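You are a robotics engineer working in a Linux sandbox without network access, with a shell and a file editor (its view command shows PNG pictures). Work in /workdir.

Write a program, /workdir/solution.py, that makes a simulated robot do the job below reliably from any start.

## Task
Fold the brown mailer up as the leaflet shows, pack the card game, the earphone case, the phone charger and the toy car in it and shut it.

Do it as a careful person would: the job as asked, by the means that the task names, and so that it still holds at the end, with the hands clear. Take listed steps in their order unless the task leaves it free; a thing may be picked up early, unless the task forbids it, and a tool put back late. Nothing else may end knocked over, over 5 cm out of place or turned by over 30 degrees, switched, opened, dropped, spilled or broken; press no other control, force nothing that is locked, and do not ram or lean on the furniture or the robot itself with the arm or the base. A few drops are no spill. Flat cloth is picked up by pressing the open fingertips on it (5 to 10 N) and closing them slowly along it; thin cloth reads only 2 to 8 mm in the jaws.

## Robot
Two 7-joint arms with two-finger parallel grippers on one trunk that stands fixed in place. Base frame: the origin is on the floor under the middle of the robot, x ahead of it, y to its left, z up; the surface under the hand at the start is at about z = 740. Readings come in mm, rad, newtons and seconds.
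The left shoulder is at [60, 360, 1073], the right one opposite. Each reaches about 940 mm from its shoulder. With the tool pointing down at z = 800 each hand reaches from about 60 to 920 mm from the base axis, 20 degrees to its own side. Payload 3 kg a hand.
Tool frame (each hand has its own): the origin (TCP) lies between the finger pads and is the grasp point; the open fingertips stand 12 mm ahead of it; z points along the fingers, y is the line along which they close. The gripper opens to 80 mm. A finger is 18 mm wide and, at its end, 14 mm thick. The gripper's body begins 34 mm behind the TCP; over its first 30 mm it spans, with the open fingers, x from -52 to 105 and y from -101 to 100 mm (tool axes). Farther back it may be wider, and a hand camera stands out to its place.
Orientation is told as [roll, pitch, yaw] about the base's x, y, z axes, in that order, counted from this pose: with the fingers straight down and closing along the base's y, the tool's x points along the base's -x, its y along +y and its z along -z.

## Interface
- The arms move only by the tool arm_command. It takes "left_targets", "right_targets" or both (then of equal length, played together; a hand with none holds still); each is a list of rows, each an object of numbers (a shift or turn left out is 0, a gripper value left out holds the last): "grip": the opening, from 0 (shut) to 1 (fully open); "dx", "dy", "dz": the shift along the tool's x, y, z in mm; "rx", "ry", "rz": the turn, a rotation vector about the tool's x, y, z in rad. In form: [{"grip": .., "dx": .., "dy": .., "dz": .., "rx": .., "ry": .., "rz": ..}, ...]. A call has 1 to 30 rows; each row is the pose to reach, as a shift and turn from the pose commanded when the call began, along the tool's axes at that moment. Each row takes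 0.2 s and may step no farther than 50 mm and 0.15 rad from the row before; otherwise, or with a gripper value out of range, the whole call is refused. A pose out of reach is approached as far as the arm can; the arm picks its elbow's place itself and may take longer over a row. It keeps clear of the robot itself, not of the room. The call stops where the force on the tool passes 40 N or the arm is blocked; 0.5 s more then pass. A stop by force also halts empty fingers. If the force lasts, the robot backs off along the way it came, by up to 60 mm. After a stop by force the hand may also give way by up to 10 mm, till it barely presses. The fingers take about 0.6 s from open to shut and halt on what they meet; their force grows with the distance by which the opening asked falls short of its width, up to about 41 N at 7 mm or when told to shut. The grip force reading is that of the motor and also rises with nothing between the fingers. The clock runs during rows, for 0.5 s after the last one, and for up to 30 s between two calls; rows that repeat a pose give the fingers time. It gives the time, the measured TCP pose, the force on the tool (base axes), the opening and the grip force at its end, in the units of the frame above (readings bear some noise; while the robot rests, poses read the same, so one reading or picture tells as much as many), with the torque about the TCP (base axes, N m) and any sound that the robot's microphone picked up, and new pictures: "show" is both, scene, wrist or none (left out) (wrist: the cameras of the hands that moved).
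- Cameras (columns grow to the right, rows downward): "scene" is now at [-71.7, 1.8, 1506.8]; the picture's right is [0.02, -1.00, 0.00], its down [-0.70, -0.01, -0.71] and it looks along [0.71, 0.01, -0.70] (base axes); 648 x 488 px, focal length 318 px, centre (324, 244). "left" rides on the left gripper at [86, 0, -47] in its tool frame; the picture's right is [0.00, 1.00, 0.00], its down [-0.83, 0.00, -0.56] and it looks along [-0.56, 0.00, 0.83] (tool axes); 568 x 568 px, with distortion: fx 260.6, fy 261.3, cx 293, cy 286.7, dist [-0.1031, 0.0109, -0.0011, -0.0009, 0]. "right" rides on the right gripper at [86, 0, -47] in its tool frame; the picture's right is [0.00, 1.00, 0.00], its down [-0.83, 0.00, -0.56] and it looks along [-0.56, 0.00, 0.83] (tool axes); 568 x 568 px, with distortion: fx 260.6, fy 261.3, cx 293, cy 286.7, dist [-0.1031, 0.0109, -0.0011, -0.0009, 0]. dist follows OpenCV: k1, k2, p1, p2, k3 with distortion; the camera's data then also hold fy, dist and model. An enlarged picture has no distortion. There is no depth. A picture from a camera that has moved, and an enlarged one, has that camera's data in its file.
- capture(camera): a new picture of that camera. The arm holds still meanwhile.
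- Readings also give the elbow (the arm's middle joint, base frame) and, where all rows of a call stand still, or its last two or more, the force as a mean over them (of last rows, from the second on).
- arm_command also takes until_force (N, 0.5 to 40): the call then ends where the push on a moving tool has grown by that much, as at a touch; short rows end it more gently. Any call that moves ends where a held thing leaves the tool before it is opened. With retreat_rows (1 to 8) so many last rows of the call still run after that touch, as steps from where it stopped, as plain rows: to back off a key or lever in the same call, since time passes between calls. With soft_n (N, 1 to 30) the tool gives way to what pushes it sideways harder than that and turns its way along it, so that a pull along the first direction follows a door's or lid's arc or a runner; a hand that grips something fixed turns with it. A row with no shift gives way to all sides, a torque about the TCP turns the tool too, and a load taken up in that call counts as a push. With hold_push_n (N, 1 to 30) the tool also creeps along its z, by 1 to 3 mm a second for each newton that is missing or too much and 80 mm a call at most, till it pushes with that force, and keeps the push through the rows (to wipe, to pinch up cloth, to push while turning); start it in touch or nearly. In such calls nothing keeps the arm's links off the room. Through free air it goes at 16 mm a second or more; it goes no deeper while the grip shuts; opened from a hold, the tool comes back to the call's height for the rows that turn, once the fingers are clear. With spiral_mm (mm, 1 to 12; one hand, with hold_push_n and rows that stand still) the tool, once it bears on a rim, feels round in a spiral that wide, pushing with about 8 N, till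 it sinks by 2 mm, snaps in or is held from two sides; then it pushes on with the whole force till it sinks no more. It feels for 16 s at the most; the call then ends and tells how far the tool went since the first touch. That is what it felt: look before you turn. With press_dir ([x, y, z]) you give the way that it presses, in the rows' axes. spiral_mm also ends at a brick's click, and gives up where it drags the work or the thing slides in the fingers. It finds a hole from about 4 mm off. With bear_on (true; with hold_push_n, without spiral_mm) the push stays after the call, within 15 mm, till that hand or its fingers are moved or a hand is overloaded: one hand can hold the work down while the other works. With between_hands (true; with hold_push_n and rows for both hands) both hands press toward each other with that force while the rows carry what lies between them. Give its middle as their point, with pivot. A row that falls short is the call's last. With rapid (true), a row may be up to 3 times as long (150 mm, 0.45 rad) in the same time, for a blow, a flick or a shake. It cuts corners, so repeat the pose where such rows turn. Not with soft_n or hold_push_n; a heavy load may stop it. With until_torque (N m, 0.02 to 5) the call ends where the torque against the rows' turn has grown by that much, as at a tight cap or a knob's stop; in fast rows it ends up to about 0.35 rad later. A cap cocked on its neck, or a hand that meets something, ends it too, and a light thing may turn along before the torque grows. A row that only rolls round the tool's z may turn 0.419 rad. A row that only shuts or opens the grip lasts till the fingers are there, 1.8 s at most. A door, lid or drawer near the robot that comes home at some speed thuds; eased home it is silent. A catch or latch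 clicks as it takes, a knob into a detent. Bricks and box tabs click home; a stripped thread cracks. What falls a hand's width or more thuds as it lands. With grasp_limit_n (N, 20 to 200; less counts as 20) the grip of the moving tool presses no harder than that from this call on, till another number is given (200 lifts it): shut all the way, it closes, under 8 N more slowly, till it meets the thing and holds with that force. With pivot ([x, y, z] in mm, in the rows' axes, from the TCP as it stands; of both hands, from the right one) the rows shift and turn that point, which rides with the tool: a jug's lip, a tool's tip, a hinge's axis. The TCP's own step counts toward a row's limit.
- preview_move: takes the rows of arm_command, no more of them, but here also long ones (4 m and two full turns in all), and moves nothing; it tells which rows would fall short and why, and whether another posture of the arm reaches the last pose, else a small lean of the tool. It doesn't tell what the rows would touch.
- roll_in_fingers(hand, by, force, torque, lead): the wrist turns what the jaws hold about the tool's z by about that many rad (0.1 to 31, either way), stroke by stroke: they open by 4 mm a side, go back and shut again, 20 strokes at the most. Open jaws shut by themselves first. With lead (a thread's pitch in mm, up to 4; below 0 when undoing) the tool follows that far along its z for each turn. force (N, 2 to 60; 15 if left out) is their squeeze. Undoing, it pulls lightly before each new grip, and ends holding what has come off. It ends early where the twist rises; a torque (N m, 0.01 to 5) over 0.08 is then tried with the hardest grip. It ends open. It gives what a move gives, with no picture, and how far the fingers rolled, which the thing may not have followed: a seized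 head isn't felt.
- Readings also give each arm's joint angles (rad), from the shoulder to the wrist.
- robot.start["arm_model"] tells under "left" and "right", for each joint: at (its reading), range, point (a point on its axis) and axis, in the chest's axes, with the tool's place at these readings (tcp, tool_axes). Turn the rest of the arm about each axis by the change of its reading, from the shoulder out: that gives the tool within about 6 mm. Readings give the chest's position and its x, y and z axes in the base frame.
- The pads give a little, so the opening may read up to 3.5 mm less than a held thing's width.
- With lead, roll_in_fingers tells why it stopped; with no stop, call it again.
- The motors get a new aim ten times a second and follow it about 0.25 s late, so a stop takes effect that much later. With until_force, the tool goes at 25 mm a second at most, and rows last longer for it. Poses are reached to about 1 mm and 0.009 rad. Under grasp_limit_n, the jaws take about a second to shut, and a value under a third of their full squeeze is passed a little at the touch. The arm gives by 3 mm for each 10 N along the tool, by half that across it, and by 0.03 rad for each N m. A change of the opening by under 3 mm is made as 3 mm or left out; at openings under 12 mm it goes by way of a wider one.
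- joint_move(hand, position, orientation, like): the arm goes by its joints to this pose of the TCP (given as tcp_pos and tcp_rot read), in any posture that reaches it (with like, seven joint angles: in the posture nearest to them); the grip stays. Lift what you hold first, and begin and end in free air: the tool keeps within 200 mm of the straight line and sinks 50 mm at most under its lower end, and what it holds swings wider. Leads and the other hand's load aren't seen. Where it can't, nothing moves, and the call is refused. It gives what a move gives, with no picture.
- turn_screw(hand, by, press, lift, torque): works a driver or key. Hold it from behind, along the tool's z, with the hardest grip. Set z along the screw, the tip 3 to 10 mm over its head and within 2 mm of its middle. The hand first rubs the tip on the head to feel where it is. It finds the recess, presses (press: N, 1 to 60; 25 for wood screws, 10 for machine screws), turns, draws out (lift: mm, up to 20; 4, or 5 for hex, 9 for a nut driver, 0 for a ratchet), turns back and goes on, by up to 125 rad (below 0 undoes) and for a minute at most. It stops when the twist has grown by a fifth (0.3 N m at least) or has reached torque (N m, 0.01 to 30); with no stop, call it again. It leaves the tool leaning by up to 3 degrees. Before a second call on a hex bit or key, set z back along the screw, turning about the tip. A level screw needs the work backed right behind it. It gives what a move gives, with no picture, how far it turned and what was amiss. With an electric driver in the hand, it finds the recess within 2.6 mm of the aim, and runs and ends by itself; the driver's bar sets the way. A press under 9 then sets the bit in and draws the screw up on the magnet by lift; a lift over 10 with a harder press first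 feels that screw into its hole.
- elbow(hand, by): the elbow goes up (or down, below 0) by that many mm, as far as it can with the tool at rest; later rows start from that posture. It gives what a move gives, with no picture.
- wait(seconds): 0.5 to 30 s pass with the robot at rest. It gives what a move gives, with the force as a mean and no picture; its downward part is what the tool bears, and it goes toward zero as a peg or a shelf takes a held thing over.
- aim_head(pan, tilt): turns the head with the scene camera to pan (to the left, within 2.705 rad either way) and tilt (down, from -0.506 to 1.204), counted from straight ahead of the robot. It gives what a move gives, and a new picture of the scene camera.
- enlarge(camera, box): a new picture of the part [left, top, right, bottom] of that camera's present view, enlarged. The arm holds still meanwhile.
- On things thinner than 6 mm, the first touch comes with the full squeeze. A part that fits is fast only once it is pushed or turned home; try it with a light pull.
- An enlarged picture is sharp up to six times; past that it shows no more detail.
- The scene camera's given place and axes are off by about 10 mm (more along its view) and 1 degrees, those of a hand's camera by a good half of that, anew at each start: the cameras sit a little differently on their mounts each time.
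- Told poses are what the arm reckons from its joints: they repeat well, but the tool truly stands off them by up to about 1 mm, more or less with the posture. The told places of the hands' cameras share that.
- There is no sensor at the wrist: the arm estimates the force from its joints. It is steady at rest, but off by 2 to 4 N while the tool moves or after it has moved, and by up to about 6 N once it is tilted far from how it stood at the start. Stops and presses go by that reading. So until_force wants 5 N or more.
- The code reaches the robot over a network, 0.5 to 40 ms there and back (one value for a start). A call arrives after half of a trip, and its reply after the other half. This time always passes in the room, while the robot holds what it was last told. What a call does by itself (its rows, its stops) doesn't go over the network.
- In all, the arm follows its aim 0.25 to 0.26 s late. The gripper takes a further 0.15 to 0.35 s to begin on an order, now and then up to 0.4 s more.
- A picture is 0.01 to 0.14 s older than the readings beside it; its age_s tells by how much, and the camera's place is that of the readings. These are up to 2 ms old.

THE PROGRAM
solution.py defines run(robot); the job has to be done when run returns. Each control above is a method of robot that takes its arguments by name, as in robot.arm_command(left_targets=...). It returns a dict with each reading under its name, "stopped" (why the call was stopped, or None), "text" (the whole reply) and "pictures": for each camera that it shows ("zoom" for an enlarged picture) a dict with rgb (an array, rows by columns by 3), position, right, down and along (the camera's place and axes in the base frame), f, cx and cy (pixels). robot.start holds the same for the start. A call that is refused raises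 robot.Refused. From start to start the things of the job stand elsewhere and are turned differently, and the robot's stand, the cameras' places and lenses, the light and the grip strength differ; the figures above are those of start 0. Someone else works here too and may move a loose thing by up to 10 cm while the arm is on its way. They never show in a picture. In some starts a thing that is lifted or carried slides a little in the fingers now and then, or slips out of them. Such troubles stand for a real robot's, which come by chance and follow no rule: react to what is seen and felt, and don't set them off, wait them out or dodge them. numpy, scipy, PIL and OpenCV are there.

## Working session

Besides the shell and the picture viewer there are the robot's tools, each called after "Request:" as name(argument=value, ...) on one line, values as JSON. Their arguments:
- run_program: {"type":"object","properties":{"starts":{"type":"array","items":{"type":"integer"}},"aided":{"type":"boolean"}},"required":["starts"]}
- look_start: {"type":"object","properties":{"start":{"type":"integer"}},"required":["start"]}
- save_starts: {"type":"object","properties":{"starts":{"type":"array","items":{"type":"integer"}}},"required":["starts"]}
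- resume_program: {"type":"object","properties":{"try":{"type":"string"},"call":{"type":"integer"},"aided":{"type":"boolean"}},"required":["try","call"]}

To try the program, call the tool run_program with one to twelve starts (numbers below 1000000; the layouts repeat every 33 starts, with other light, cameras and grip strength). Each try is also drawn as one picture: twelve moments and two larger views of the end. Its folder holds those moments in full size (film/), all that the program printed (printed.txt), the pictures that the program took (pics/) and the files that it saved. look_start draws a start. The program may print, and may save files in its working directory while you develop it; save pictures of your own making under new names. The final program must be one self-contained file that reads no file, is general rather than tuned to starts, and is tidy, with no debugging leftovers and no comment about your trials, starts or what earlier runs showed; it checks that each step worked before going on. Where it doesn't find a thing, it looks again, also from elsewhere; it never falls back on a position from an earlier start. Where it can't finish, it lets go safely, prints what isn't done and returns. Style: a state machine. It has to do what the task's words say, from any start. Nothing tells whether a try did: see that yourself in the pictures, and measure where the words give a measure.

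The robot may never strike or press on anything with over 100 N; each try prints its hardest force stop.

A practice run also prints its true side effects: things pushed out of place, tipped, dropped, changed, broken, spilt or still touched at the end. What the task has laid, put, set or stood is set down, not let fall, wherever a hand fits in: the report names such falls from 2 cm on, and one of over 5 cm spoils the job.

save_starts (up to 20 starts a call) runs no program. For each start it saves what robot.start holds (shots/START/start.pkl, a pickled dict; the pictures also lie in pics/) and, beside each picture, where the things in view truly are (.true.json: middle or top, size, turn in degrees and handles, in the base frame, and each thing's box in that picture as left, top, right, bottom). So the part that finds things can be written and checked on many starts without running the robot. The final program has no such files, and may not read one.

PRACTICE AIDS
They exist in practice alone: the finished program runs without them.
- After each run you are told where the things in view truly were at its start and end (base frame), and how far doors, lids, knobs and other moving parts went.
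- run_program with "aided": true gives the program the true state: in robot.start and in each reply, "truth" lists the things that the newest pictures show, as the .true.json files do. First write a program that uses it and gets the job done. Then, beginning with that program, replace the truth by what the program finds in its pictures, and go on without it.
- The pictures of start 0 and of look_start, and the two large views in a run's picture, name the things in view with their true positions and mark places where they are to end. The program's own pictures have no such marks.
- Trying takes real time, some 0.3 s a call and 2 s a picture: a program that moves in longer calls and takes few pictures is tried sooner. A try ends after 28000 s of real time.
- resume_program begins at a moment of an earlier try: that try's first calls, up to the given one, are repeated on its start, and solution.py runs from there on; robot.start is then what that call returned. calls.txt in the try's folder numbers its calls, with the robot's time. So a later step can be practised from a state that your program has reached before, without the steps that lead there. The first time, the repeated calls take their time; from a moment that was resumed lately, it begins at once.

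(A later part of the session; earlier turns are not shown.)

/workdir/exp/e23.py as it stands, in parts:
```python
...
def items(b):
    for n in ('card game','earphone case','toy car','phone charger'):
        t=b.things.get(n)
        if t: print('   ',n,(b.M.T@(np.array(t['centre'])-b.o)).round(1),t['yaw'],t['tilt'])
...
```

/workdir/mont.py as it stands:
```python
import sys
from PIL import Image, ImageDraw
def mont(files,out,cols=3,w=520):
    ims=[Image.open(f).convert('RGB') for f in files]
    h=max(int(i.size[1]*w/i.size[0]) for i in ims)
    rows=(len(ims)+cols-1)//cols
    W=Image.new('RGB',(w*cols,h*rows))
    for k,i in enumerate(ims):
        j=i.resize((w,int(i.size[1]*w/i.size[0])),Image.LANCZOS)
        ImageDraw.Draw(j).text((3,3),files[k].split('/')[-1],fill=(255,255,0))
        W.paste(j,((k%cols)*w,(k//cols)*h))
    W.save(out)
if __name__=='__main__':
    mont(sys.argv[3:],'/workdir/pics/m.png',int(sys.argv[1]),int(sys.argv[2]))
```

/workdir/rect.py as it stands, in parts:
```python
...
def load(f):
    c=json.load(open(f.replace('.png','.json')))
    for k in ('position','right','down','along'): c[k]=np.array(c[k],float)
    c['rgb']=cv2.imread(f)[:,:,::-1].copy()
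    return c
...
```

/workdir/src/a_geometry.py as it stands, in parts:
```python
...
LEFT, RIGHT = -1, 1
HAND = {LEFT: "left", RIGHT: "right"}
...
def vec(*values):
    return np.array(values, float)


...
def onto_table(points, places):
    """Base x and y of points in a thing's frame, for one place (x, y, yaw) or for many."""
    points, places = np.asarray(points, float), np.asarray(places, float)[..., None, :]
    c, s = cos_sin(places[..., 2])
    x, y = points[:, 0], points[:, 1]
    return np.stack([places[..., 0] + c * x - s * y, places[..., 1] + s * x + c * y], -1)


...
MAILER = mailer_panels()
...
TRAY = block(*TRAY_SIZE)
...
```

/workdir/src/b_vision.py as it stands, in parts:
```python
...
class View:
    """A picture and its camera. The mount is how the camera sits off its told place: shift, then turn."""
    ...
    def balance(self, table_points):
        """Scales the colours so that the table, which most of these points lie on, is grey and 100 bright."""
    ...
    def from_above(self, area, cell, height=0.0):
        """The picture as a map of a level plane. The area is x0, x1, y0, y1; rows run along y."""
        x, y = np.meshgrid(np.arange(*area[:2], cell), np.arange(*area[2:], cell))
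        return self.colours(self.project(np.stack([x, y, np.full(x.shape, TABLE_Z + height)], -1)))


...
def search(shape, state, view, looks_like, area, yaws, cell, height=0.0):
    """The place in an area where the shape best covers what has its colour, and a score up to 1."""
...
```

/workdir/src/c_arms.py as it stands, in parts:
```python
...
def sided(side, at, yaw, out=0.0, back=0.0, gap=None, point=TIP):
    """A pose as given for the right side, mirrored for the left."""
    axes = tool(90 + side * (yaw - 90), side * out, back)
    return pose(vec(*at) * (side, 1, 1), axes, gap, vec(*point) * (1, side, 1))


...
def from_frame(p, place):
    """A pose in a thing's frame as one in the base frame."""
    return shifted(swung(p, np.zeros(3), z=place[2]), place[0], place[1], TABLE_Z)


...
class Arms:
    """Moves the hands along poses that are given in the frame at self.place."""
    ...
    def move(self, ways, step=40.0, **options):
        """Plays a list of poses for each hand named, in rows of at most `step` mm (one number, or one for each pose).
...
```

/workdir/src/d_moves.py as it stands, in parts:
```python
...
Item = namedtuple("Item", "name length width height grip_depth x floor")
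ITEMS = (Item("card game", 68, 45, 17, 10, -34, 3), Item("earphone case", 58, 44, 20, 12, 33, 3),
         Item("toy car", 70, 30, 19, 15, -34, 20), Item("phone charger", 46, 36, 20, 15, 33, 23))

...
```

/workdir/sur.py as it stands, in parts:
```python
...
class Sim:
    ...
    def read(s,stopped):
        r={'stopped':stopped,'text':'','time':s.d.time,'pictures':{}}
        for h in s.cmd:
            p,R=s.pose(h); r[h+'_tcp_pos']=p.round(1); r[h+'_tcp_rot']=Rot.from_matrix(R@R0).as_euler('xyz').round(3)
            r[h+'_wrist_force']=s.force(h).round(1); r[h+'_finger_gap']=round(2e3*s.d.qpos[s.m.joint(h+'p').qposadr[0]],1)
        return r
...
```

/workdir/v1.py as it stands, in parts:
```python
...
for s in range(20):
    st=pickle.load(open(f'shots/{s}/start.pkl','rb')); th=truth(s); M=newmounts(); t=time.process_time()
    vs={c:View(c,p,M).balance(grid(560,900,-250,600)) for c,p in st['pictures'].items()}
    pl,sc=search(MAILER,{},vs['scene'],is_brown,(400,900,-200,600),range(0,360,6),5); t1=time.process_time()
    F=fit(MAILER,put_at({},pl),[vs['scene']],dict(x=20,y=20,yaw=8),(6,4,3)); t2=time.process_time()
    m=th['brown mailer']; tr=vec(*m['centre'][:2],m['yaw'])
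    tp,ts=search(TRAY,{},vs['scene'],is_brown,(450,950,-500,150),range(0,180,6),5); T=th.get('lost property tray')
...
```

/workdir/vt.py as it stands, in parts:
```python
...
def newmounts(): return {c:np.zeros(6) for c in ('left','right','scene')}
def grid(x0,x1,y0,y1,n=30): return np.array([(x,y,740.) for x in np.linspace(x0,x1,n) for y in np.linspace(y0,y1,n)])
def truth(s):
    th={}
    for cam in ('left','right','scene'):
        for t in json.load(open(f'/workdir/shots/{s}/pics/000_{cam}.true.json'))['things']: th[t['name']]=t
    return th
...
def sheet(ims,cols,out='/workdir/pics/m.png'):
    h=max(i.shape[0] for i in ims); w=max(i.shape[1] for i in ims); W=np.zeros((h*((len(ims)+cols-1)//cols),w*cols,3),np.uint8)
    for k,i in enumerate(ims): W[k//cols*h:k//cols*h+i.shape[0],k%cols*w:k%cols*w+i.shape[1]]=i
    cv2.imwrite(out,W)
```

View /workdir/start0/pics/000_scene.png

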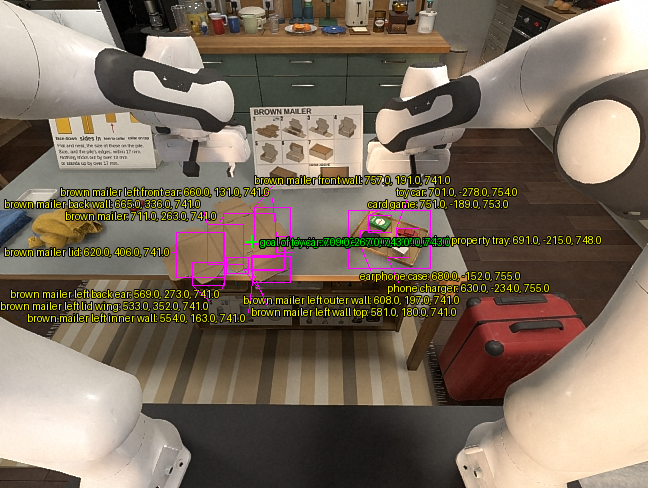

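```bash
cd /workdir && cat > v2.py <<'E'
from vt import *
ims=[]
for s in range(20):
    st=pickle.load(open(f'shots/{s}/start.pkl','rb')); th=truth(s); M=newmounts()
    v=View('scene',st['pictures']['scene'],M).balance(grid(560,900,-250,600))
    im=v.from_above((350,1100,-500,800),3)
    im=np.ascontiguousarray(np.clip(im*1.3,0,255).astype(np.uint8)[::-1,::-1].transpose(1,0,2)[...,::-1])
    cv2.putText(im,str(s),(5,20),0,.7,(0,255,255),2); ims.append(im)
    print(s,[(n,np.round(t.get('centre',t.get('top',[0,0,0])))[:2].tolist()) for n,t in th.items() if not n.startswith('brown mailer ') and n not in('card game','earphone case','toy car','phone charger') and not n.startswith('goal')])
sheet(ims,4)
E
python v2.py
```

```text
0 [('brown mailer', [711.0, 263.0]), ('lost property tray', [691.0, -215.0])]
1 [('brown mailer', [601.0, 210.0]), ('lost property tray', [653.0, -154.0])]
2 [('brown mailer', [654.0, 127.0])]
3 [('brown mailer', [608.0, 56.0])]
4 [('brown mailer', [656.0, 186.0]), ('lost property tray', [707.0, -167.0])]
5 [('brown mailer', [606.0, 231.0]), ('lost property tray', [639.0, -106.0])]
6 [('brown mailer', [687.0, 45.0])]
7 [('brown mailer', [697.0, 344.0]), ('lost property tray', [793.0, 27.0])]
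8 [('brown mailer', [651.0, 183.0]), ('lost property tray', [655.0, -140.0])]
9 [('brown mailer', [640.0, 240.0]), ('lost property tray', [747.0, -95.0])]
10 [('brown mailer', [678.0, 263.0]), ('lost property tray', [671.0, -3.0])]
11 [('brown mailer', [615.0, 218.0])]
12 [('brown mailer', [547.0, 221.0])]
13 [('brown mailer', [619.0, 233.0]), ('lost property tray', [627.0, -129.0])]
14 [('brown mailer', [544.0, 226.0]), ('lost property tray', [611.0, -187.0])]
15 [('brown mailer', [569.0, 243.0]), ('lost property tray', [596.0, -167.0])]
16 [('brown mailer', [562.0, 345.0]), ('lost property tray', [648.0, -4.0])]
17 [('brown mailer', [599.0, 222.0])]
18 [('brown mailer', [639.0, 239.0])]
19 [('brown mailer', [589.0, 134.0]), ('lost property tray', [604.0, -227.0])]
```

View /workdir/pics/m.png

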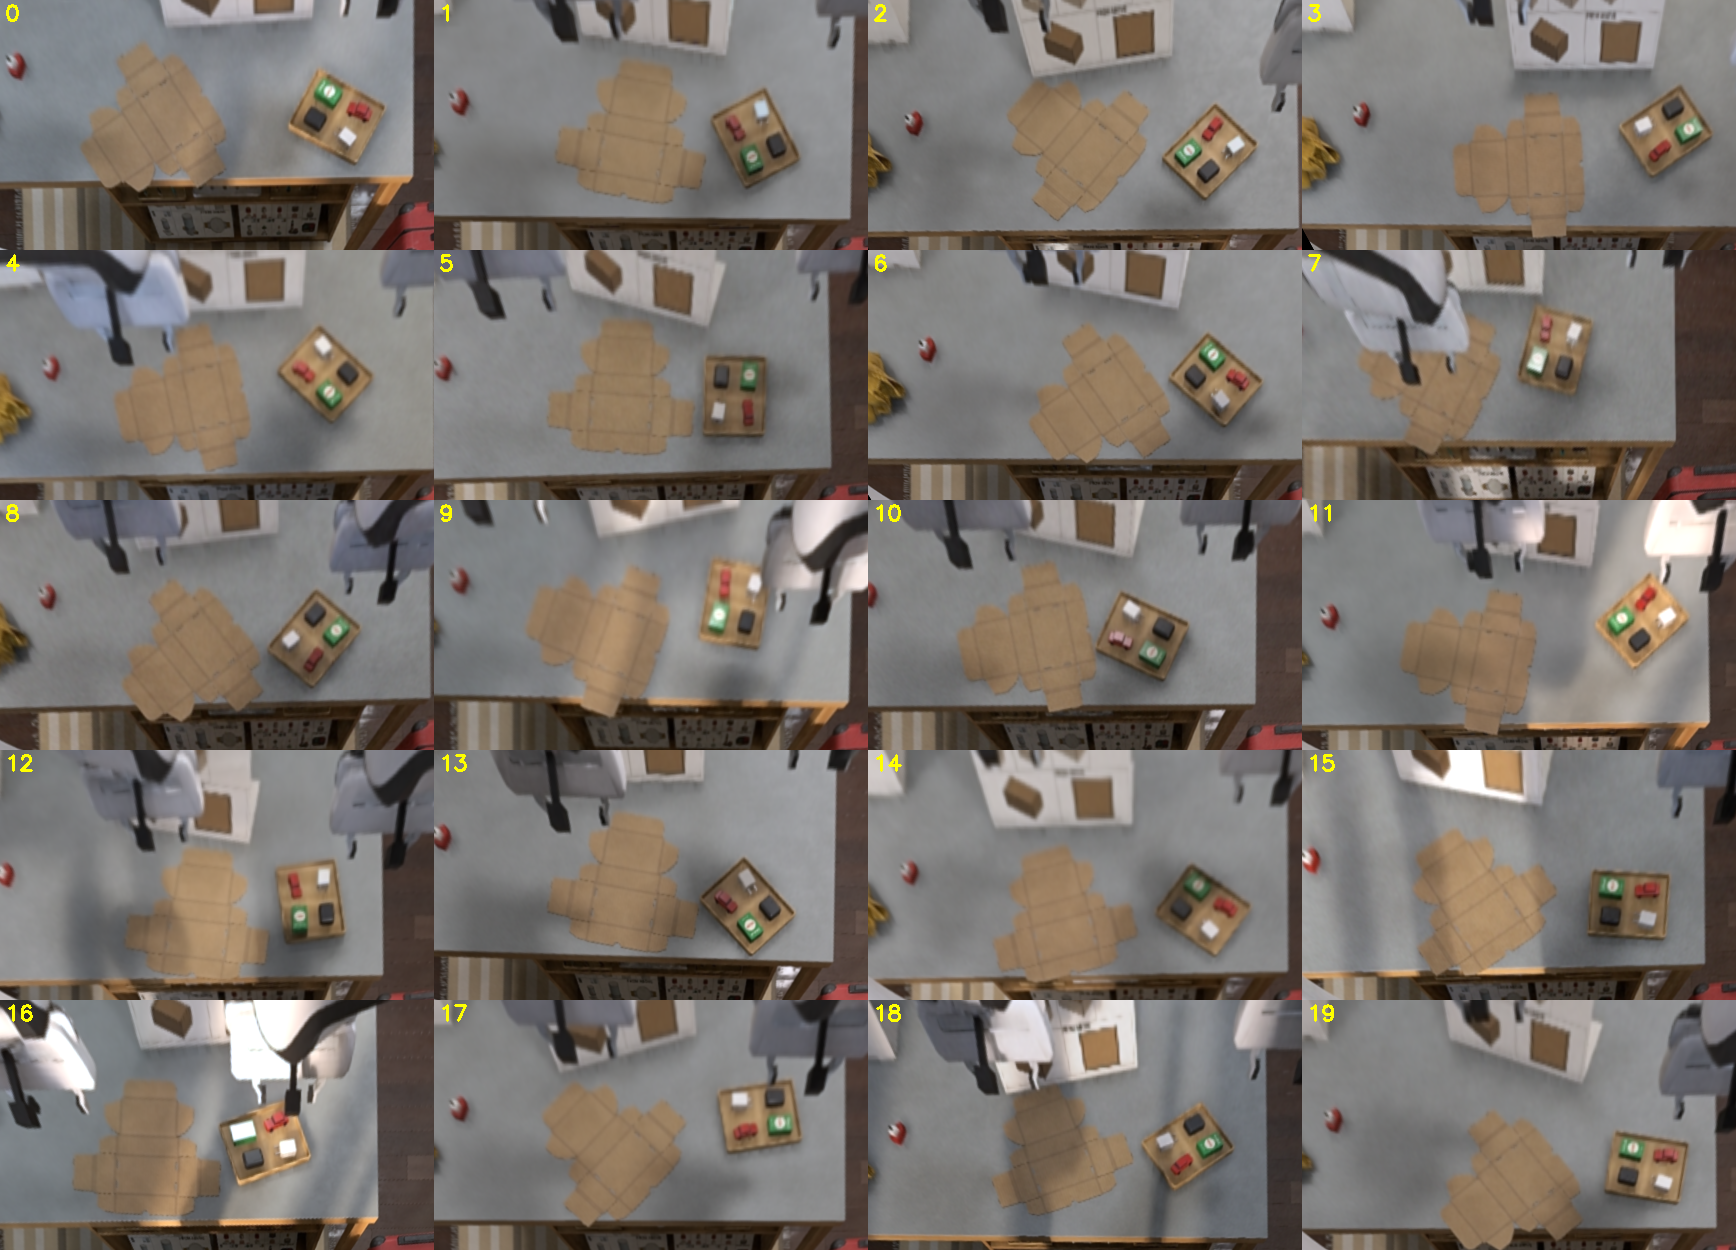

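```bash
cd /workdir && cat > exp/s1.py <<'E'

def look_pose(side, out, height, lean):
    return sided(side, (out, -20, height), 180, lean, 0, 80)

def run(robot):
    import time
    np.set_printoptions(precision=1,suppress=True,linewidth=200)
    arms=Arms(robot); M={c:np.zeros(6) for c in ('left','right','scene')}
    grid=np.array([(x,y,740.) for x in np.linspace(560,900,30) for y in np.linspace(-250,600,30)])
    v=View('scene',robot.start['pictures']['scene'],M).balance(grid)
    pl,sc=search(MAILER,{},v,is_brown,(400,900,-200,600),range(0,360,6),5)
    tp,ts=search(TRAY,{},v,is_brown,(450,950,-500,150),range(0,180,6),5)
    mid=onto_table([(0,55)],pl)[0]; mid[1]=min(mid[1],270)
    print(pl,tp,mid,robot.start['head pan, tilt'] if 'head pan, tilt' in robot.start else list(robot.start))
    arms.place=vec(*mid,-90)
    def go(ways,**k):
        try: arms.move({s:w+w[-1:] for s,w in ways.items()},step=48,**k)
        except StepFailed as e: print('FAILED',e)
        print('t',arms.reading['time'],*[f"{h} {np.array(arms.reading[h+'_tcp_pos'])} q{np.array(arms.reading[h+'_joint angles'])}" for h in HAND.values()])
    go({s:[sided(s,(135,-130,240),90,0,0,80)] for s in HAND})
    for h in ('left','right'): robot.capture(camera=h)
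    go({s:[sided(s,(170,-30,200),180,15,0,80)] for s in HAND})
    for h in ('left','right','scene'): robot.capture(camera=h)
    arms.place=vec(*tp[:2],-90)
    go({RIGHT:[sided(RIGHT,(-10,-60,150),90,0,0,80)]})
    robot.capture(camera='right')
E
cat src/a_geometry.py src/b_vision.py src/c_arms.py exp/s1.py > solution.py; python - <<'E'
exec(open('/workdir/src/a_geometry.py').read()+open('/workdir/src/c_arms.py').read())
np.set_printoptions(precision=2,suppress=True)
for s in HAND:
    for p in (sided(s,(135,-130,240),90,0,0,80),sided(s,(170,-30,200),180,15,0,80)):
        q=from_frame(p,vec(600,200,-90)); print(s,q.position,q.axes.T)
E
```

```text
-1 [470. 335. 992.] [[-1.  0.  0.]
 [ 0.  1.  0.]
 [ 0.  0. -1.]]
-1 [570.   373.11 951.59] [[-0.    0.97 -0.26]
 [ 1.    0.    0.  ]
 [ 0.   -0.26 -0.97]]
1 [470.  65. 992.] [[-1.  0.  0.]
 [ 0.  1.  0.]
 [ 0.  0. -1.]]
1 [570.    26.89 951.59] [[-0.   -0.97 -0.26]
 [-1.    0.    0.  ]
 [-0.    0.26 -0.97]]
```

Request:
run_program(starts=[0,7,9,11,16,18], aided=true)

```text
start 0: the program ran to its end; ended at 10 s after 9 calls; force stops 0; side effects: none; picture: runs/037_start0/film.png
truly, at the start (base frame, mm): brown mailer middle [711.0, 263.0, 741.0], turned 32.0 degrees; card game middle [751.0, -189.0, 753.0], turned -34.0 degrees; brown mailer inside top [709.0, 267.0, 743.0], turned 32.0 degrees; earphone case middle [680.0, -152.0, 755.0], turned 57.0 degrees; phone charger middle [630.0, -234.0, 755.0], turned 51.0 degrees; toy car middle [701.0, -278.0, 754.0], turned 67.0 degrees; lost property tray middle [691.0, -215.0, 748.0], turned -29.0 degrees; brown mailer left back ear middle [569.0, 273.0, 741.0], turned to 0.0 degrees (shut 90.0, open 0.0); brown mailer left outer wall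 middle [608.0, 197.0, 741.0], turned to -0.0 degrees (shut 90.0, open 0.0); brown mailer left wall top middle [581.0, 180.0, 741.0], turned to 0.0 degrees (shut 90.0, open 0.0); brown mailer left lid wing middle [533.0, 352.0, 741.0], turned to 0.0 degrees (shut 90.0, open 0.0); brown mailer back wall middle [665.0, 336.0, 741.0], turned to -0.0 degrees (shut 90.0, open 0.0); brown mailer left inner wall middle [554.0, 163.0, 741.0], turned to 0.0 degrees (shut 90.0, open 0.0); brown mailer lid middle [620.0, 406.0, 741.0], turned to -0.0 degrees (shut 90.0, open 0.0); brown mailer left front ear middle [660.0, 131.0, 741.0], turned to -0.0 degrees (shut 90.0, open 0.0); brown mailer front wall middle [757.0, 191.0, 741.0], turned to 0.0 degrees (shut 90.0, open 0.0)
truly, at the end (base frame, mm): brown mailer middle [711.0, 263.0, 741.0], turned 32.0 degrees; card game middle [751.0, -189.0, 753.0], turned -34.0 degrees; brown mailer inside top [709.0, 267.0, 743.0], turned 32.0 degrees; earphone case middle [680.0, -152.0, 755.0], turned 57.0 degrees; phone charger middle [630.0, -234.0, 755.0], turned 51.0 degrees; toy car middle [701.0, -278.0, 754.0], turned 67.0 degrees; lost property tray middle [691.0, -215.0, 748.0], turned -29.0 degrees; brown mailer right lid wing middle [707.0, 462.0, 741.0], turned to 0.0 degrees (shut 90.0, open 0.0); brown mailer lid middle [620.0, 406.0, 741.0], turned to -0.0 degrees (shut 90.0, open 0.0); brown mailer right back ear middle [763.0, 396.0, 741.0], turned to 0.0 degrees (shut 90.0, open 0.0); brown mailer back wall middle [665.0, 336.0, 741.0], turned to -0.0 degrees (shut 90.0, open 0.0); brown mailer tuck flap middle [577.0, 474.0, 741.0], turned to -0.0 degrees (shut 90.0, open 0.0); brown mailer right outer wall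 middle [815.0, 329.0, 741.0], turned to -0.0 degrees (shut 90.0, open 0.0); brown mailer right wall top middle [842.0, 346.0, 741.0], turned to 0.0 degrees (shut 90.0, open 0.0); brown mailer left lid wing middle [533.0, 352.0, 741.0], turned to 0.0 degrees (shut 90.0, open 0.0); brown mailer right inner wall middle [869.0, 363.0, 741.0], turned to 0.0 degrees (shut 90.0, open 0.0)
truly, parts that move: brown mailer left back ear turns from 90 (shut) to 0 (open) degrees: 0 at the start, 0 to 0 on the way, 0 at the end; brown mailer left outer wall turns from 90 (shut) to 0 (open) degrees: -0 at the start, -0 to -0 on the way, -0 at the end; brown mailer left wall top turns from 90 (shut) to 0 (open) degrees: 0 at the start, 0 to 0 on the way, 0 at the end; brown mailer left lid wing turns from 90 (shut) to 0 (open) degrees: 0 at the start, 0 to 0 on the way, 0 at the end; brown mailer back wall turns from 90 (shut) to 0 (open) degrees: -0 at the start, -0 to -0 on the way, -0 at the end; brown mailer left inner wall turns from 90 (shut) to 0 (open) degrees: 0 at the start, 0 to 0 on the way, 0 at the end; brown mailer lid turns from 90 (shut) to 0 (open) degrees: -0 at the start, -0 to -0 on the way, -0 at the end; brown mailer left front ear turns from 90 (shut) to 0 (open) degrees: -0 at the start, -0 to -0 on the way, -0 at the end
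[755. 290.  36.] [ 735. -205.  150.] [722.7 270. ] [0.019, 0.78]
t 2.8 left [592.7 405.3 992.1] q[-0.   0.1 -0.1  2.2  0.   0.9 -0.1] right [592.8 135.  991.9] q[ 0.6  0.6  0.2  1.3 -0.1  1.2  0.8]
t 6.2 left [692.1 443.1 951.9] q[-0.3  0.4  0.1  1.8  0.3  1.  -1.9] right [692.7  97.  952.2] q[ 0.2  0.9  0.5  1.2 -0.2  1.  -0.9]
t 9.7 left [692.5 442.8 952. ] q[-0.3  0.4  0.1  1.8  0.3  1.  -1.9] right [ 674.9 -195.   902. ] q[ 0.1  0.5  0.1  1.9 -0.1  0.8  0.3]

start 7: the program ran to its end; ended at 9 s after 9 calls; force stops 0; side effects: none; picture: runs/037_start7/film.png
truly, at the start (base frame, mm): brown mailer middle [697.0, 344.0, 741.0], turned -26.0 degrees; card game middle [753.0, 79.0, 753.0], turned 71.0 degrees; brown mailer inside top [698.0, 347.0, 743.0], turned -26.0 degrees; earphone case middle [735.0, 1.0, 755.0], turned 162.0 degrees; phone charger middle [827.0, -27.0, 755.0], turned 156.0 degrees; toy car middle [852.0, 53.0, 754.0], turned 172.0 degrees; brown mailer left front ear middle [556.0, 319.0, 741.0], turned to -0.0 degrees (shut 90.0, open 0.0); brown mailer left wall top middle [558.0, 412.0, 741.0], turned to -0.0 degrees (shut 90.0, open 0.0); brown mailer left inner wall middle [529.0, 426.0, 741.0], turned to -0.0 degrees (shut 90.0, open 0.0); brown mailer left outer wall middle [587.0, 398.0, 741.0], turned to -0.0 degrees (shut 90.0, open 0.0); brown mailer front wall middle [659.0, 267.0, 741.0], turned to 0.0 degrees (shut 90.0, open 0.0); brown mailer left back ear middle [631.0, 470.0, 741.0], turned to 0.0 degrees (shut 90.0, open 0.0); brown mailer back wall middle [735.0, 421.0, 741.0], turned to -0.0 degrees (shut 90.0, open 0.0); brown mailer right front ear middle [763.0, 218.0, 741.0], turned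 to -0.0 degrees (shut 90.0, open 0.0); lost property tray middle [793.0, 27.0, 748.0], turned 76.0 degrees; brown mailer left lid wing middle [679.0, 542.0, 741.0], turned to 0.0 degrees (shut 90.0, open 0.0)
truly, at the end (base frame, mm): brown mailer middle [697.0, 344.0, 741.0], turned -26.0 degrees; card game middle [753.0, 79.0, 753.0], turned 71.0 degrees; brown mailer inside top [698.0, 347.0, 743.0], turned -26.0 degrees; earphone case middle [735.0, 1.0, 755.0], turned 162.0 degrees; phone charger middle [827.0, -27.0, 755.0], turned 156.0 degrees; toy car middle [852.0, 53.0, 754.0], turned 172.0 degrees; lost property tray middle [793.0, 27.0, 748.0], turned 76.0 degrees; brown mailer back wall middle [735.0, 421.0, 741.0], turned to -0.0 degrees (shut 90.0, open 0.0); brown mailer left back ear middle [631.0, 470.0, 741.0], turned to 0.0 degrees (shut 90.0, open 0.0); brown mailer lid middle [772.0, 496.0, 741.0], turned to -0.0 degrees (shut 90.0, open 0.0); brown mailer right front ear middle [763.0, 218.0, 741.0], turned to -0.0 degrees (shut 90.0, open 0.0); brown mailer left lid wing middle [679.0, 542.0, 741.0], turned to 0.0 degrees (shut 90.0, open 0.0); brown mailer left outer wall middle [587.0, 398.0, 741.0], turned to -0.0 degrees (shut 90.0, open 0.0); brown mailer left wall top middle [558.0, 412.0, 741.0], turned to -0.0 degrees (shut 90.0, open 0.0); brown mailer right back ear middle [837.0, 369.0, 741.0], turned to 0.0 degrees (shut 90.0, open 0.0); brown mailer left inner wall middle [529.0, 426.0, 741.0], turned to -0.0 degrees (shut 90.0, open 0.0)
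truly, parts that move: brown mailer left front ear turns from 90 (shut) to 0 (open) degrees: -0 at the start, -0 to -0 on the way, -0 at the end; brown mailer left wall top turns from 90 (shut) to 0 (open) degrees: -0 at the start, -0 to -0 on the way, -0 at the end; brown mailer left inner wall turns from 90 (shut) to 0 (open) degrees: -0 at the start, -0 to -0 on the way, -0 at the end; brown mailer left outer wall turns from 90 (shut) to 0 (open) degrees: -0 at the start, -0 to -0 on the way, -0 at the end; brown mailer front wall turns from 90 (shut) to 0 (open) degrees: 0 at the start, 0 to 0 on the way, 0 at the end; brown mailer left back ear turns from 90 (shut) to 0 (open) degrees: 0 at the start, 0 to 0 on the way, 0 at the end; brown mailer back wall turns from 90 (shut) to 0 (open) degrees: -0 at the start, -0 to -0 on the way, -0 at the end; brown mailer right front ear turns from 90 (shut) to 0 (open) degrees: -0 at the start, -0 to -0 on the way, -0 at the end
[700. 355. -24.] [785.  45.  78.] [722.4 270. ] [0.44, 0.833]
t 2.5 left [592.2 405.3 992.4] q[-0.   0.1 -0.1  2.2  0.   0.9 -0.1] right [592.5 135.1 992.4] q[ 0.6  0.6  0.2  1.3 -0.1  1.2  0.8]
t 5.9 left [692.3 443.4 951.1] q[-0.3  0.4  0.1  1.8  0.3  1.  -1.9] right [692.3  96.7 951.8] q[ 0.2  0.9  0.5  1.2 -0.2  1.  -0.9]
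t 9.3 left [692.2 443.2 951.2] q[-0.3  0.4  0.1  1.8  0.3  1.  -1.9] right [724.7  55.7 902.3] q[ 0.5  1.   0.1  1.  -0.1  1.2  0.6]

start 9: the program ran to its end; ended at 9 s after 9 calls; force stops 0; side effects: none; picture: runs/037_start9/film.png
truly, at the start (base frame, mm): brown mailer middle [640.0, 240.0, 741.0], turned -19.0 degrees; card game middle [703.0, -47.0, 753.0], turned 76.0 degrees; brown mailer inside top [641.0, 243.0, 743.0], turned -19.0 degrees; earphone case middle [691.0, -126.0, 755.0], turned 167.0 degrees; phone charger middle [786.0, -146.0, 755.0], turned 161.0 degrees; toy car middle [803.0, -64.0, 754.0], turned 177.0 degrees; brown mailer left outer wall middle [524.0, 279.0, 741.0], turned to -0.0 degrees (shut 90.0, open 0.0); brown mailer left back ear middle [559.0, 356.0, 741.0], turned to 0.0 degrees (shut 90.0, open 0.0); brown mailer left wall top middle [493.0, 290.0, 741.0], turned to -0.0 degrees (shut 90.0, open 0.0); brown mailer left inner wall middle [463.0, 300.0, 741.0], turned to -0.0 degrees (shut 90.0, open 0.0); brown mailer left front ear middle [504.0, 197.0, 741.0], turned to -0.0 degrees (shut 90.0, open 0.0); brown mailer left lid wing middle [597.0, 434.0, 741.0], turned to 0.0 degrees (shut 90.0, open 0.0); brown mailer back wall middle [668.0, 321.0, 741.0], turned to -0.0 degrees (shut 90.0, open 0.0); lost property tray middle [747.0, -95.0, 748.0], turned 81.0 degrees; brown mailer front wall middle [612.0, 159.0, 741.0], turned to 0.0 degrees (shut 90.0, open 0.0); brown mailer lid middle [695.0, 400.0, 741.0], turned to -0.0 degrees (shut 90.0, open 0.0)
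truly, at the end (base frame, mm): brown mailer middle [640.0, 240.0, 741.0], turned -19.0 degrees; card game middle [703.0, -47.0, 753.0], turned 76.0 degrees; brown mailer inside top [641.0, 243.0, 743.0], turned -19.0 degrees; earphone case middle [691.0, -126.0, 755.0], turned 167.0 degrees; phone charger middle [786.0, -146.0, 755.0], turned 161.0 degrees; toy car middle [803.0, -64.0, 754.0], turned 177.0 degrees; lost property tray middle [747.0, -95.0, 748.0], turned 81.0 degrees; brown mailer lid middle [695.0, 400.0, 741.0], turned to -0.0 degrees (shut 90.0, open 0.0); brown mailer left lid wing middle [597.0, 434.0, 741.0], turned to 0.0 degrees (shut 90.0, open 0.0); brown mailer tuck flap middle [721.0, 476.0, 741.0], turned to -0.0 degrees (shut 90.0, open 0.0); brown mailer back wall middle [668.0, 321.0, 741.0], turned to -0.0 degrees (shut 90.0, open 0.0); brown mailer left back ear middle [559.0, 356.0, 741.0], turned to 0.0 degrees (shut 90.0, open 0.0); brown mailer right lid wing middle [793.0, 367.0, 741.0], turned to 0.0 degrees (shut 90.0, open 0.0); brown mailer right front ear middle [721.0, 123.0, 741.0], turned to -0.0 degrees (shut 90.0, open 0.0); brown mailer right back ear middle [776.0, 282.0, 741.0], turned to 0.0 degrees (shut 90.0, open 0.0); brown mailer left outer wall middle [524.0, 279.0, 741.0], turned to -0.0 degrees (shut 90.0, open 0.0)
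truly, parts that move: brown mailer left outer wall turns from 90 (shut) to 0 (open) degrees: -0 at the start, -0 to -0 on the way, -0 at the end; brown mailer left back ear turns from 90 (shut) to 0 (open) degrees: 0 at the start, 0 to 0 on the way, 0 at the end; brown mailer left wall top turns from 90 (shut) to 0 (open) degrees: -0 at the start, -0 to -0 on the way, -0 at the end; brown mailer left inner wall turns from 90 (shut) to 0 (open) degrees: -0 at the start, -0 to -0 on the way, -0 at the end; brown mailer left front ear turns from 90 (shut) to 0 (open) degrees: -0 at the start, -0 to -0 on the way, -0 at the end; brown mailer left lid wing turns from 90 (shut) to 0 (open) degrees: 0 at the start, 0 to 0 on the way, 0 at the end; brown mailer back wall turns from 90 (shut) to 0 (open) degrees: -0 at the start, -0 to -0 on the way, -0 at the end; brown mailer front wall turns from 90 (shut) to 0 (open) degrees: 0 at the start, 0 to 0 on the way, 0 at the end
[675. 240. -18.] [ 775. -100.   78.] [692. 270.] [0.133, 0.798]
t 2.7 left [561.5 404.8 991.6] q[-0.1 -0.  -0.   2.3 -0.   0.8 -0.1] right [562.  135.6 992.1] q[ 0.6  0.6  0.3  1.5 -0.2  1.1  0.9]
t 6.0 left [662.1 442.5 951.6] q[-0.3  0.3  0.1  1.9  0.3  0.9 -2. ] right [661.3  97.2 951.6] q[ 0.2  0.8  0.6  1.4 -0.2  0.9 -0.9]
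t 9.4 left [661.9 442.6 951.6] q[-0.3  0.3  0.1  1.9  0.3  0.9 -2. ] right [714.5 -89.7 902.5] q[ 0.3  0.7  0.1  1.5 -0.1  0.9  0.4]

start 11: the program ran to its end; ended at 9 s after 9 calls; force stops 0; side effects: none; picture: runs/037_start11/film.png
truly, at the start (base frame, mm): brown mailer middle [615.0, 218.0, 741.0], turned -11.0 degrees; card game middle [726.0, -168.0, 753.0], turned 37.0 degrees; brown mailer inside top [616.0, 222.0, 743.0], turned -11.0 degrees; earphone case middle [668.0, -222.0, 755.0], turned 128.0 degrees; phone charger middle [729.0, -296.0, 755.0], turned 122.0 degrees; toy car middle [794.0, -244.0, 754.0], turned 138.0 degrees; brown mailer front wall middle [599.0, 135.0, 741.0], turned to 0.0 degrees (shut 90.0, open 0.0); brown mailer left front ear middle [486.0, 158.0, 741.0], turned to -0.0 degrees (shut 90.0, open 0.0); brown mailer left outer wall middle [495.0, 242.0, 741.0], turned to -0.0 degrees (shut 90.0, open 0.0); brown mailer left wall top middle [463.0, 248.0, 741.0], turned to -0.0 degrees (shut 90.0, open 0.0); brown mailer left inner wall middle [432.0, 254.0, 741.0], turned to -0.0 degrees (shut 90.0, open 0.0); brown mailer right front ear middle [712.0, 114.0, 741.0], turned to -0.0 degrees (shut 90.0, open 0.0); brown mailer back wall middle [632.0, 302.0, 741.0], turned to -0.0 degrees (shut 90.0, open 0.0); brown mailer left back ear middle [519.0, 323.0, 741.0], turned to 0.0 degrees (shut 90.0, open 0.0); brown mailer right outer wall middle [735.0, 195.0, 741.0], turned to -0.0 degrees (shut 90.0, open 0.0); brown mailer right wall top middle [767.0, 189.0, 741.0], turned to 0.0 degrees (shut 90.0, open 0.0)
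truly, at the end (base frame, mm): brown mailer middle [615.0, 218.0, 741.0], turned -11.0 degrees; card game middle [726.0, -168.0, 753.0], turned 37.0 degrees; brown mailer inside top [616.0, 222.0, 743.0], turned -11.0 degrees; earphone case middle [668.0, -222.0, 755.0], turned 128.0 degrees; phone charger middle [729.0, -296.0, 755.0], turned 122.0 degrees; toy car middle [794.0, -244.0, 754.0], turned 138.0 degrees; lost property tray middle [731.0, -233.0, 748.0], turned 42.0 degrees; brown mailer left lid wing middle [546.0, 405.0, 741.0], turned to 0.0 degrees (shut 90.0, open 0.0); brown mailer tuck flap middle [663.0, 463.0, 741.0], turned to -0.0 degrees (shut 90.0, open 0.0); brown mailer lid middle [648.0, 384.0, 741.0], turned to -0.0 degrees (shut 90.0, open 0.0); brown mailer left back ear middle [519.0, 323.0, 741.0], turned to 0.0 degrees (shut 90.0, open 0.0); brown mailer back wall middle [632.0, 302.0, 741.0], turned to -0.0 degrees (shut 90.0, open 0.0); brown mailer right lid wing middle [749.0, 366.0, 741.0], turned to 0.0 degrees (shut 90.0, open 0.0); brown mailer left outer wall middle [495.0, 242.0, 741.0], turned to -0.0 degrees (shut 90.0, open 0.0); brown mailer right back ear middle [744.0, 279.0, 741.0], turned to 0.0 degrees (shut 90.0, open 0.0); brown mailer left wall top middle [463.0, 248.0, 741.0], turned to -0.0 degrees (shut 90.0, open 0.0)
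truly, parts that move: brown mailer front wall turns from 90 (shut) to 0 (open) degrees: 0 at the start, 0 to 0 on the way, 0 at the end; brown mailer left front ear turns from 90 (shut) to 0 (open) degrees: -0 at the start, -0 to -0 on the way, -0 at the end; brown mailer left outer wall turns from 90 (shut) to 0 (open) degrees: -0 at the start, -0 to -0 on the way, -0 at the end; brown mailer left wall top turns from 90 (shut) to 0 (open) degrees: -0 at the start, -0 to -0 on the way, -0 at the end; brown mailer left inner wall turns from 90 (shut) to 0 (open) degrees: -0 at the start, -0 to -0 on the way, -0 at the end; brown mailer right front ear turns from 90 (shut) to 0 (open) degrees: -0 at the start, -0 to -0 on the way, -0 at the end; brown mailer back wall turns from 90 (shut) to 0 (open) degrees: -0 at the start, -0 to -0 on the way, -0 at the end; brown mailer left back ear turns from 90 (shut) to 0 (open) degrees: 0 at the start, 0 to 0 on the way, 0 at the end
[605. 225. -12.] [ 725. -215.   42.] [616.4 270. ] [0.059, 0.817]
t 2.7 left [486.  405.4 992.2] q[ 0.1 -0.3 -0.2  2.6 -0.1  0.8 -0.1] right [486.  135.5 992.3] q[ 0.5  0.4  0.4  1.7 -0.2  1.   1. ]
t 6.1 left [586.1 443.6 951.4] q[ 0.1  0.2 -0.4  2.2  0.4  0.9 -2.1] right [586.2  97.1 951.5] q[ 0.1  0.6  0.7  1.7 -0.2  0.8 -0.8]
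t 9.5 left [586.2 443.4 951.4] q[ 0.1  0.2 -0.4  2.2  0.4  0.9 -2.1] right [ 664.9 -204.5  902.1] q[ 0.1  0.4  0.2  1.9 -0.1  0.8  0.3]

start 16: the program ran to its end; ended at 9 s after 9 calls; force stops 0; side effects: none; picture: runs/037_start16/film.png
truly, at the start (base frame, mm): brown mailer middle [562.0, 345.0, 741.0], turned -93.0 degrees; card game middle [669.0, 58.0, 753.0], turned 14.0 degrees; brown mailer inside top [566.0, 345.0, 743.0], turned -93.0 degrees; earphone case middle [594.0, 30.0, 755.0], turned 105.0 degrees; phone charger middle [621.0, -62.0, 755.0], turned 99.0 degrees; toy car middle [701.0, -39.0, 754.0], turned 115.0 degrees; brown mailer front wall middle [477.0, 350.0, 741.0], turned to 0.0 degrees (shut 90.0, open 0.0); brown mailer left front ear middle [485.0, 464.0, 741.0], turned to -0.0 degrees (shut 90.0, open 0.0); brown mailer left outer wall middle [569.0, 467.0, 741.0], turned to -0.0 degrees (shut 90.0, open 0.0); lost property tray middle [648.0, -4.0, 748.0], turned 19.0 degrees; brown mailer left wall top middle [571.0, 499.0, 741.0], turned to 0.0 degrees (shut 90.0, open 0.0); brown mailer right front ear middle [471.0, 235.0, 741.0], turned to -0.0 degrees (shut 90.0, open 0.0); brown mailer left inner wall middle [573.0, 531.0, 741.0], turned to 0.0 degrees (shut 90.0, open 0.0); brown mailer back wall middle [648.0, 340.0, 741.0], turned to -0.0 degrees (shut 90.0, open 0.0); brown mailer right outer wall middle [555.0, 223.0, 741.0], turned to -0.0 degrees (shut 90.0, open 0.0); brown mailer right inner wall middle [551.0, 159.0, 741.0], turned to 0.0 degrees (shut 90.0, open 0.0)
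truly, at the end (base frame, mm): brown mailer middle [562.0, 345.0, 741.0], turned -93.0 degrees; card game middle [669.0, 58.0, 753.0], turned 14.0 degrees; brown mailer inside top [566.0, 345.0, 743.0], turned -93.0 degrees; earphone case middle [594.0, 30.0, 755.0], turned 105.0 degrees; phone charger middle [621.0, -62.0, 755.0], turned 99.0 degrees; toy car middle [701.0, -39.0, 754.0], turned 115.0 degrees; lost property tray middle [648.0, -4.0, 748.0], turned 19.0 degrees; brown mailer left outer wall middle [569.0, 467.0, 741.0], turned to -0.0 degrees (shut 90.0, open 0.0); brown mailer left back ear middle [653.0, 455.0, 741.0], turned to 0.0 degrees (shut 90.0, open 0.0); brown mailer right inner wall middle [551.0, 159.0, 741.0], turned to 0.0 degrees (shut 90.0, open 0.0); brown mailer left wall top middle [571.0, 499.0, 741.0], turned to 0.0 degrees (shut 90.0, open 0.0); brown mailer left inner wall middle [573.0, 531.0, 741.0], turned to 0.0 degrees (shut 90.0, open 0.0); brown mailer back wall middle [648.0, 340.0, 741.0], turned to -0.0 degrees (shut 90.0, open 0.0); brown mailer right wall top middle [553.0, 190.0, 741.0], turned to 0.0 degrees (shut 90.0, open 0.0); brown mailer left front ear middle [485.0, 464.0, 741.0], turned to -0.0 degrees (shut 90.0, open 0.0); brown mailer left lid wing middle [738.0, 438.0, 741.0], turned to 0.0 degrees (shut 90.0, open 0.0)
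truly, parts that move: brown mailer front wall turns from 90 (shut) to 0 (open) degrees: 0 at the start, 0 to 0 on the way, 0 at the end; brown mailer left front ear turns from 90 (shut) to 0 (open) degrees: -0 at the start, -0 to -0 on the way, -0 at the end; brown mailer left outer wall turns from 90 (shut) to 0 (open) degrees: -0 at the start, -0 to -0 on the way, -0 at the end; brown mailer left wall top turns from 90 (shut) to 0 (open) degrees: 0 at the start, 0 to 0 on the way, 0 at the end; brown mailer right front ear turns from 90 (shut) to 0 (open) degrees: -0 at the start, -0 to -0 on the way, -0 at the end; brown mailer left inner wall turns from 90 (shut) to 0 (open) degrees: 0 at the start, 0 to 0 on the way, 0 at the end; brown mailer back wall turns from 90 (shut) to 0 (open) degrees: -0 at the start, -0 to -0 on the way, -0 at the end; brown mailer right outer wall turns from 90 (shut) to 0 (open) degrees: -0 at the start, -0 to -0 on the way, -0 at the end
[575. 355. -90.] [660.  10.  18.] [630. 270.] [0.26, 0.817]
t 1.8 left [499.7 405.  991.6] q[-0.1 -0.2 -0.   2.5  0.   0.8 -0.1] right [500.  135.  991.5] q[ 0.7  0.4  0.2  1.7 -0.1  1.   0.9]
t 5.2 left [599.5 442.8 951.7] q[-0.1  0.2 -0.1  2.2  0.4  0.9 -2. ] right [600.3  96.7 951.6] q[ 0.3  0.6  0.5  1.7 -0.1  0.8 -0.9]
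t 8.5 left [599.5 442.9 951.6] q[-0.1  0.2 -0.1  2.2  0.4  0.9 -2. ] right [600.   20.2 901.7] q[ 0.6  0.5  0.1  1.8 -0.   0.8  0.6]

start 18: the program ran to its end; ended at 10 s after 9 calls; force stops 0; side effects: none; picture: runs/037_start18/film.png
truly, at the start (base frame, mm): brown mailer middle [639.0, 239.0, 741.0], turned -70.0 degrees; card game middle [708.0, -209.0, 753.0], turned -150.0 degrees; brown mailer inside top [643.0, 241.0, 743.0], turned -70.0 degrees; earphone case middle [772.0, -162.0, 755.0], turned -59.0 degrees; phone charger middle [720.0, -81.0, 755.0], turned -65.0 degrees; toy car middle [649.0, -125.0, 754.0], turned -49.0 degrees; brown mailer front wall middle [559.0, 210.0, 741.0], turned to 0.0 degrees (shut 90.0, open 0.0); brown mailer left front ear middle [521.0, 318.0, 741.0], turned to -0.0 degrees (shut 90.0, open 0.0); brown mailer left outer wall middle [597.0, 354.0, 741.0], turned to -0.0 degrees (shut 90.0, open 0.0); brown mailer left wall top middle [586.0, 385.0, 741.0], turned to 0.0 degrees (shut 90.0, open 0.0); brown mailer left inner wall middle [575.0, 414.0, 741.0], turned to 0.0 degrees (shut 90.0, open 0.0); brown mailer right front ear middle [600.0, 102.0, 741.0], turned to -0.0 degrees (shut 90.0, open 0.0); brown mailer back wall middle [720.0, 269.0, 741.0], turned to -0.0 degrees (shut 90.0, open 0.0); brown mailer left back ear middle [679.0, 376.0, 741.0], turned to 0.0 degrees (shut 90.0, open 0.0); brown mailer right outer wall middle [682.0, 124.0, 741.0], turned to -0.0 degrees (shut 90.0, open 0.0); brown mailer right wall top middle [693.0, 94.0, 741.0], turned to 0.0 degrees (shut 90.0, open 0.0)
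truly, at the end (base frame, mm): brown mailer middle [639.0, 239.0, 741.0], turned -70.0 degrees; card game middle [708.0, -209.0, 753.0], turned -150.0 degrees; brown mailer inside top [643.0, 241.0, 743.0], turned -70.0 degrees; earphone case middle [772.0, -162.0, 755.0], turned -59.0 degrees; phone charger middle [720.0, -81.0, 755.0], turned -65.0 degrees; toy car middle [649.0, -125.0, 754.0], turned -49.0 degrees; lost property tray middle [711.0, -144.0, 748.0], turned -145.0 degrees; brown mailer left wall top middle [586.0, 385.0, 741.0], turned to 0.0 degrees (shut 90.0, open 0.0); brown mailer left inner wall middle [575.0, 414.0, 741.0], turned to 0.0 degrees (shut 90.0, open 0.0); brown mailer left outer wall middle [597.0, 354.0, 741.0], turned to -0.0 degrees (shut 90.0, open 0.0); brown mailer left back ear middle [679.0, 376.0, 741.0], turned to 0.0 degrees (shut 90.0, open 0.0); brown mailer left front ear middle [521.0, 318.0, 741.0], turned to -0.0 degrees (shut 90.0, open 0.0); brown mailer left lid wing middle [764.0, 395.0, 741.0], turned to 0.0 degrees (shut 90.0, open 0.0); brown mailer back wall middle [720.0, 269.0, 741.0], turned to -0.0 degrees (shut 90.0, open 0.0); brown mailer front wall middle [559.0, 210.0, 741.0], turned to 0.0 degrees (shut 90.0, open 0.0); brown mailer right inner wall middle [704.0, 64.0, 741.0], turned to 0.0 degrees (shut 90.0, open 0.0)
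truly, parts that move: brown mailer front wall turns from 90 (shut) to 0 (open) degrees: 0 at the start, 0 to 0 on the way, 0 at the end; brown mailer left front ear turns from 90 (shut) to 0 (open) degrees: -0 at the start, -0 to -0 on the way, -0 at the end; brown mailer left outer wall turns from 90 (shut) to 0 (open) degrees: -0 at the start, -0 to -0 on the way, -0 at the end; brown mailer left wall top turns from 90 (shut) to 0 (open) degrees: 0 at the start, 0 to 0 on the way, 0 at the end; brown mailer left inner wall turns from 90 (shut) to 0 (open) degrees: 0 at the start, 0 to 0 on the way, 0 at the end; brown mailer right front ear turns from 90 (shut) to 0 (open) degrees: -0 at the start, -0 to -0 on the way, -0 at the end; brown mailer back wall turns from 90 (shut) to 0 (open) degrees: -0 at the start, -0 to -0 on the way, -0 at the end; brown mailer left back ear turns from 90 (shut) to 0 (open) degrees: 0 at the start, 0 to 0 on the way, 0 at the end
[580. 215. -72.] [ 650. -165.   36.] [632.3 232. ] [0.045, 0.782]
t 2.6 left [501.8 367.3 991.9] q[ 0.  -0.2 -0.   2.5 -0.   0.8 -0. ] right [501.9  97.2 991.2] q[ 0.5  0.4  0.4  1.8 -0.2  1.   0.9]
t 6.0 left [602.3 404.8 950.7] q[-0.   0.2 -0.1  2.2  0.4  0.9 -2. ] right [602.7  58.9 951.5] q[ 0.   0.6  0.7  1.8 -0.2  0.7 -0.9]
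t 9.5 left [602.5 405.2 951.5] q[-0.   0.2 -0.1  2.2  0.4  0.9 -2. ] right [ 589.5 -155.1  902.5] q[ 0.1  0.3  0.3  2.1 -0.1  0.7  0.4]
```

```bash
cd /workdir; ls runs/037_start0 runs/037_start0/pics; python mont.py 3 600 runs/037_start9/pics/00[1-9]*.png
```

```text
runs/037_start0:
calls.txt
film
film.png
pics
printed.txt
solution.py

runs/037_start0/pics:
000_left.json
000_left.png
000_right.json
000_right.png
000_scene.json
000_scene.png
002_left.json
002_left.png
003_right.json
003_right.png
006_left.json
006_left.png
007_right.json
007_right.png
008_scene.json
008_scene.png
010_right.json
010_right.png
```

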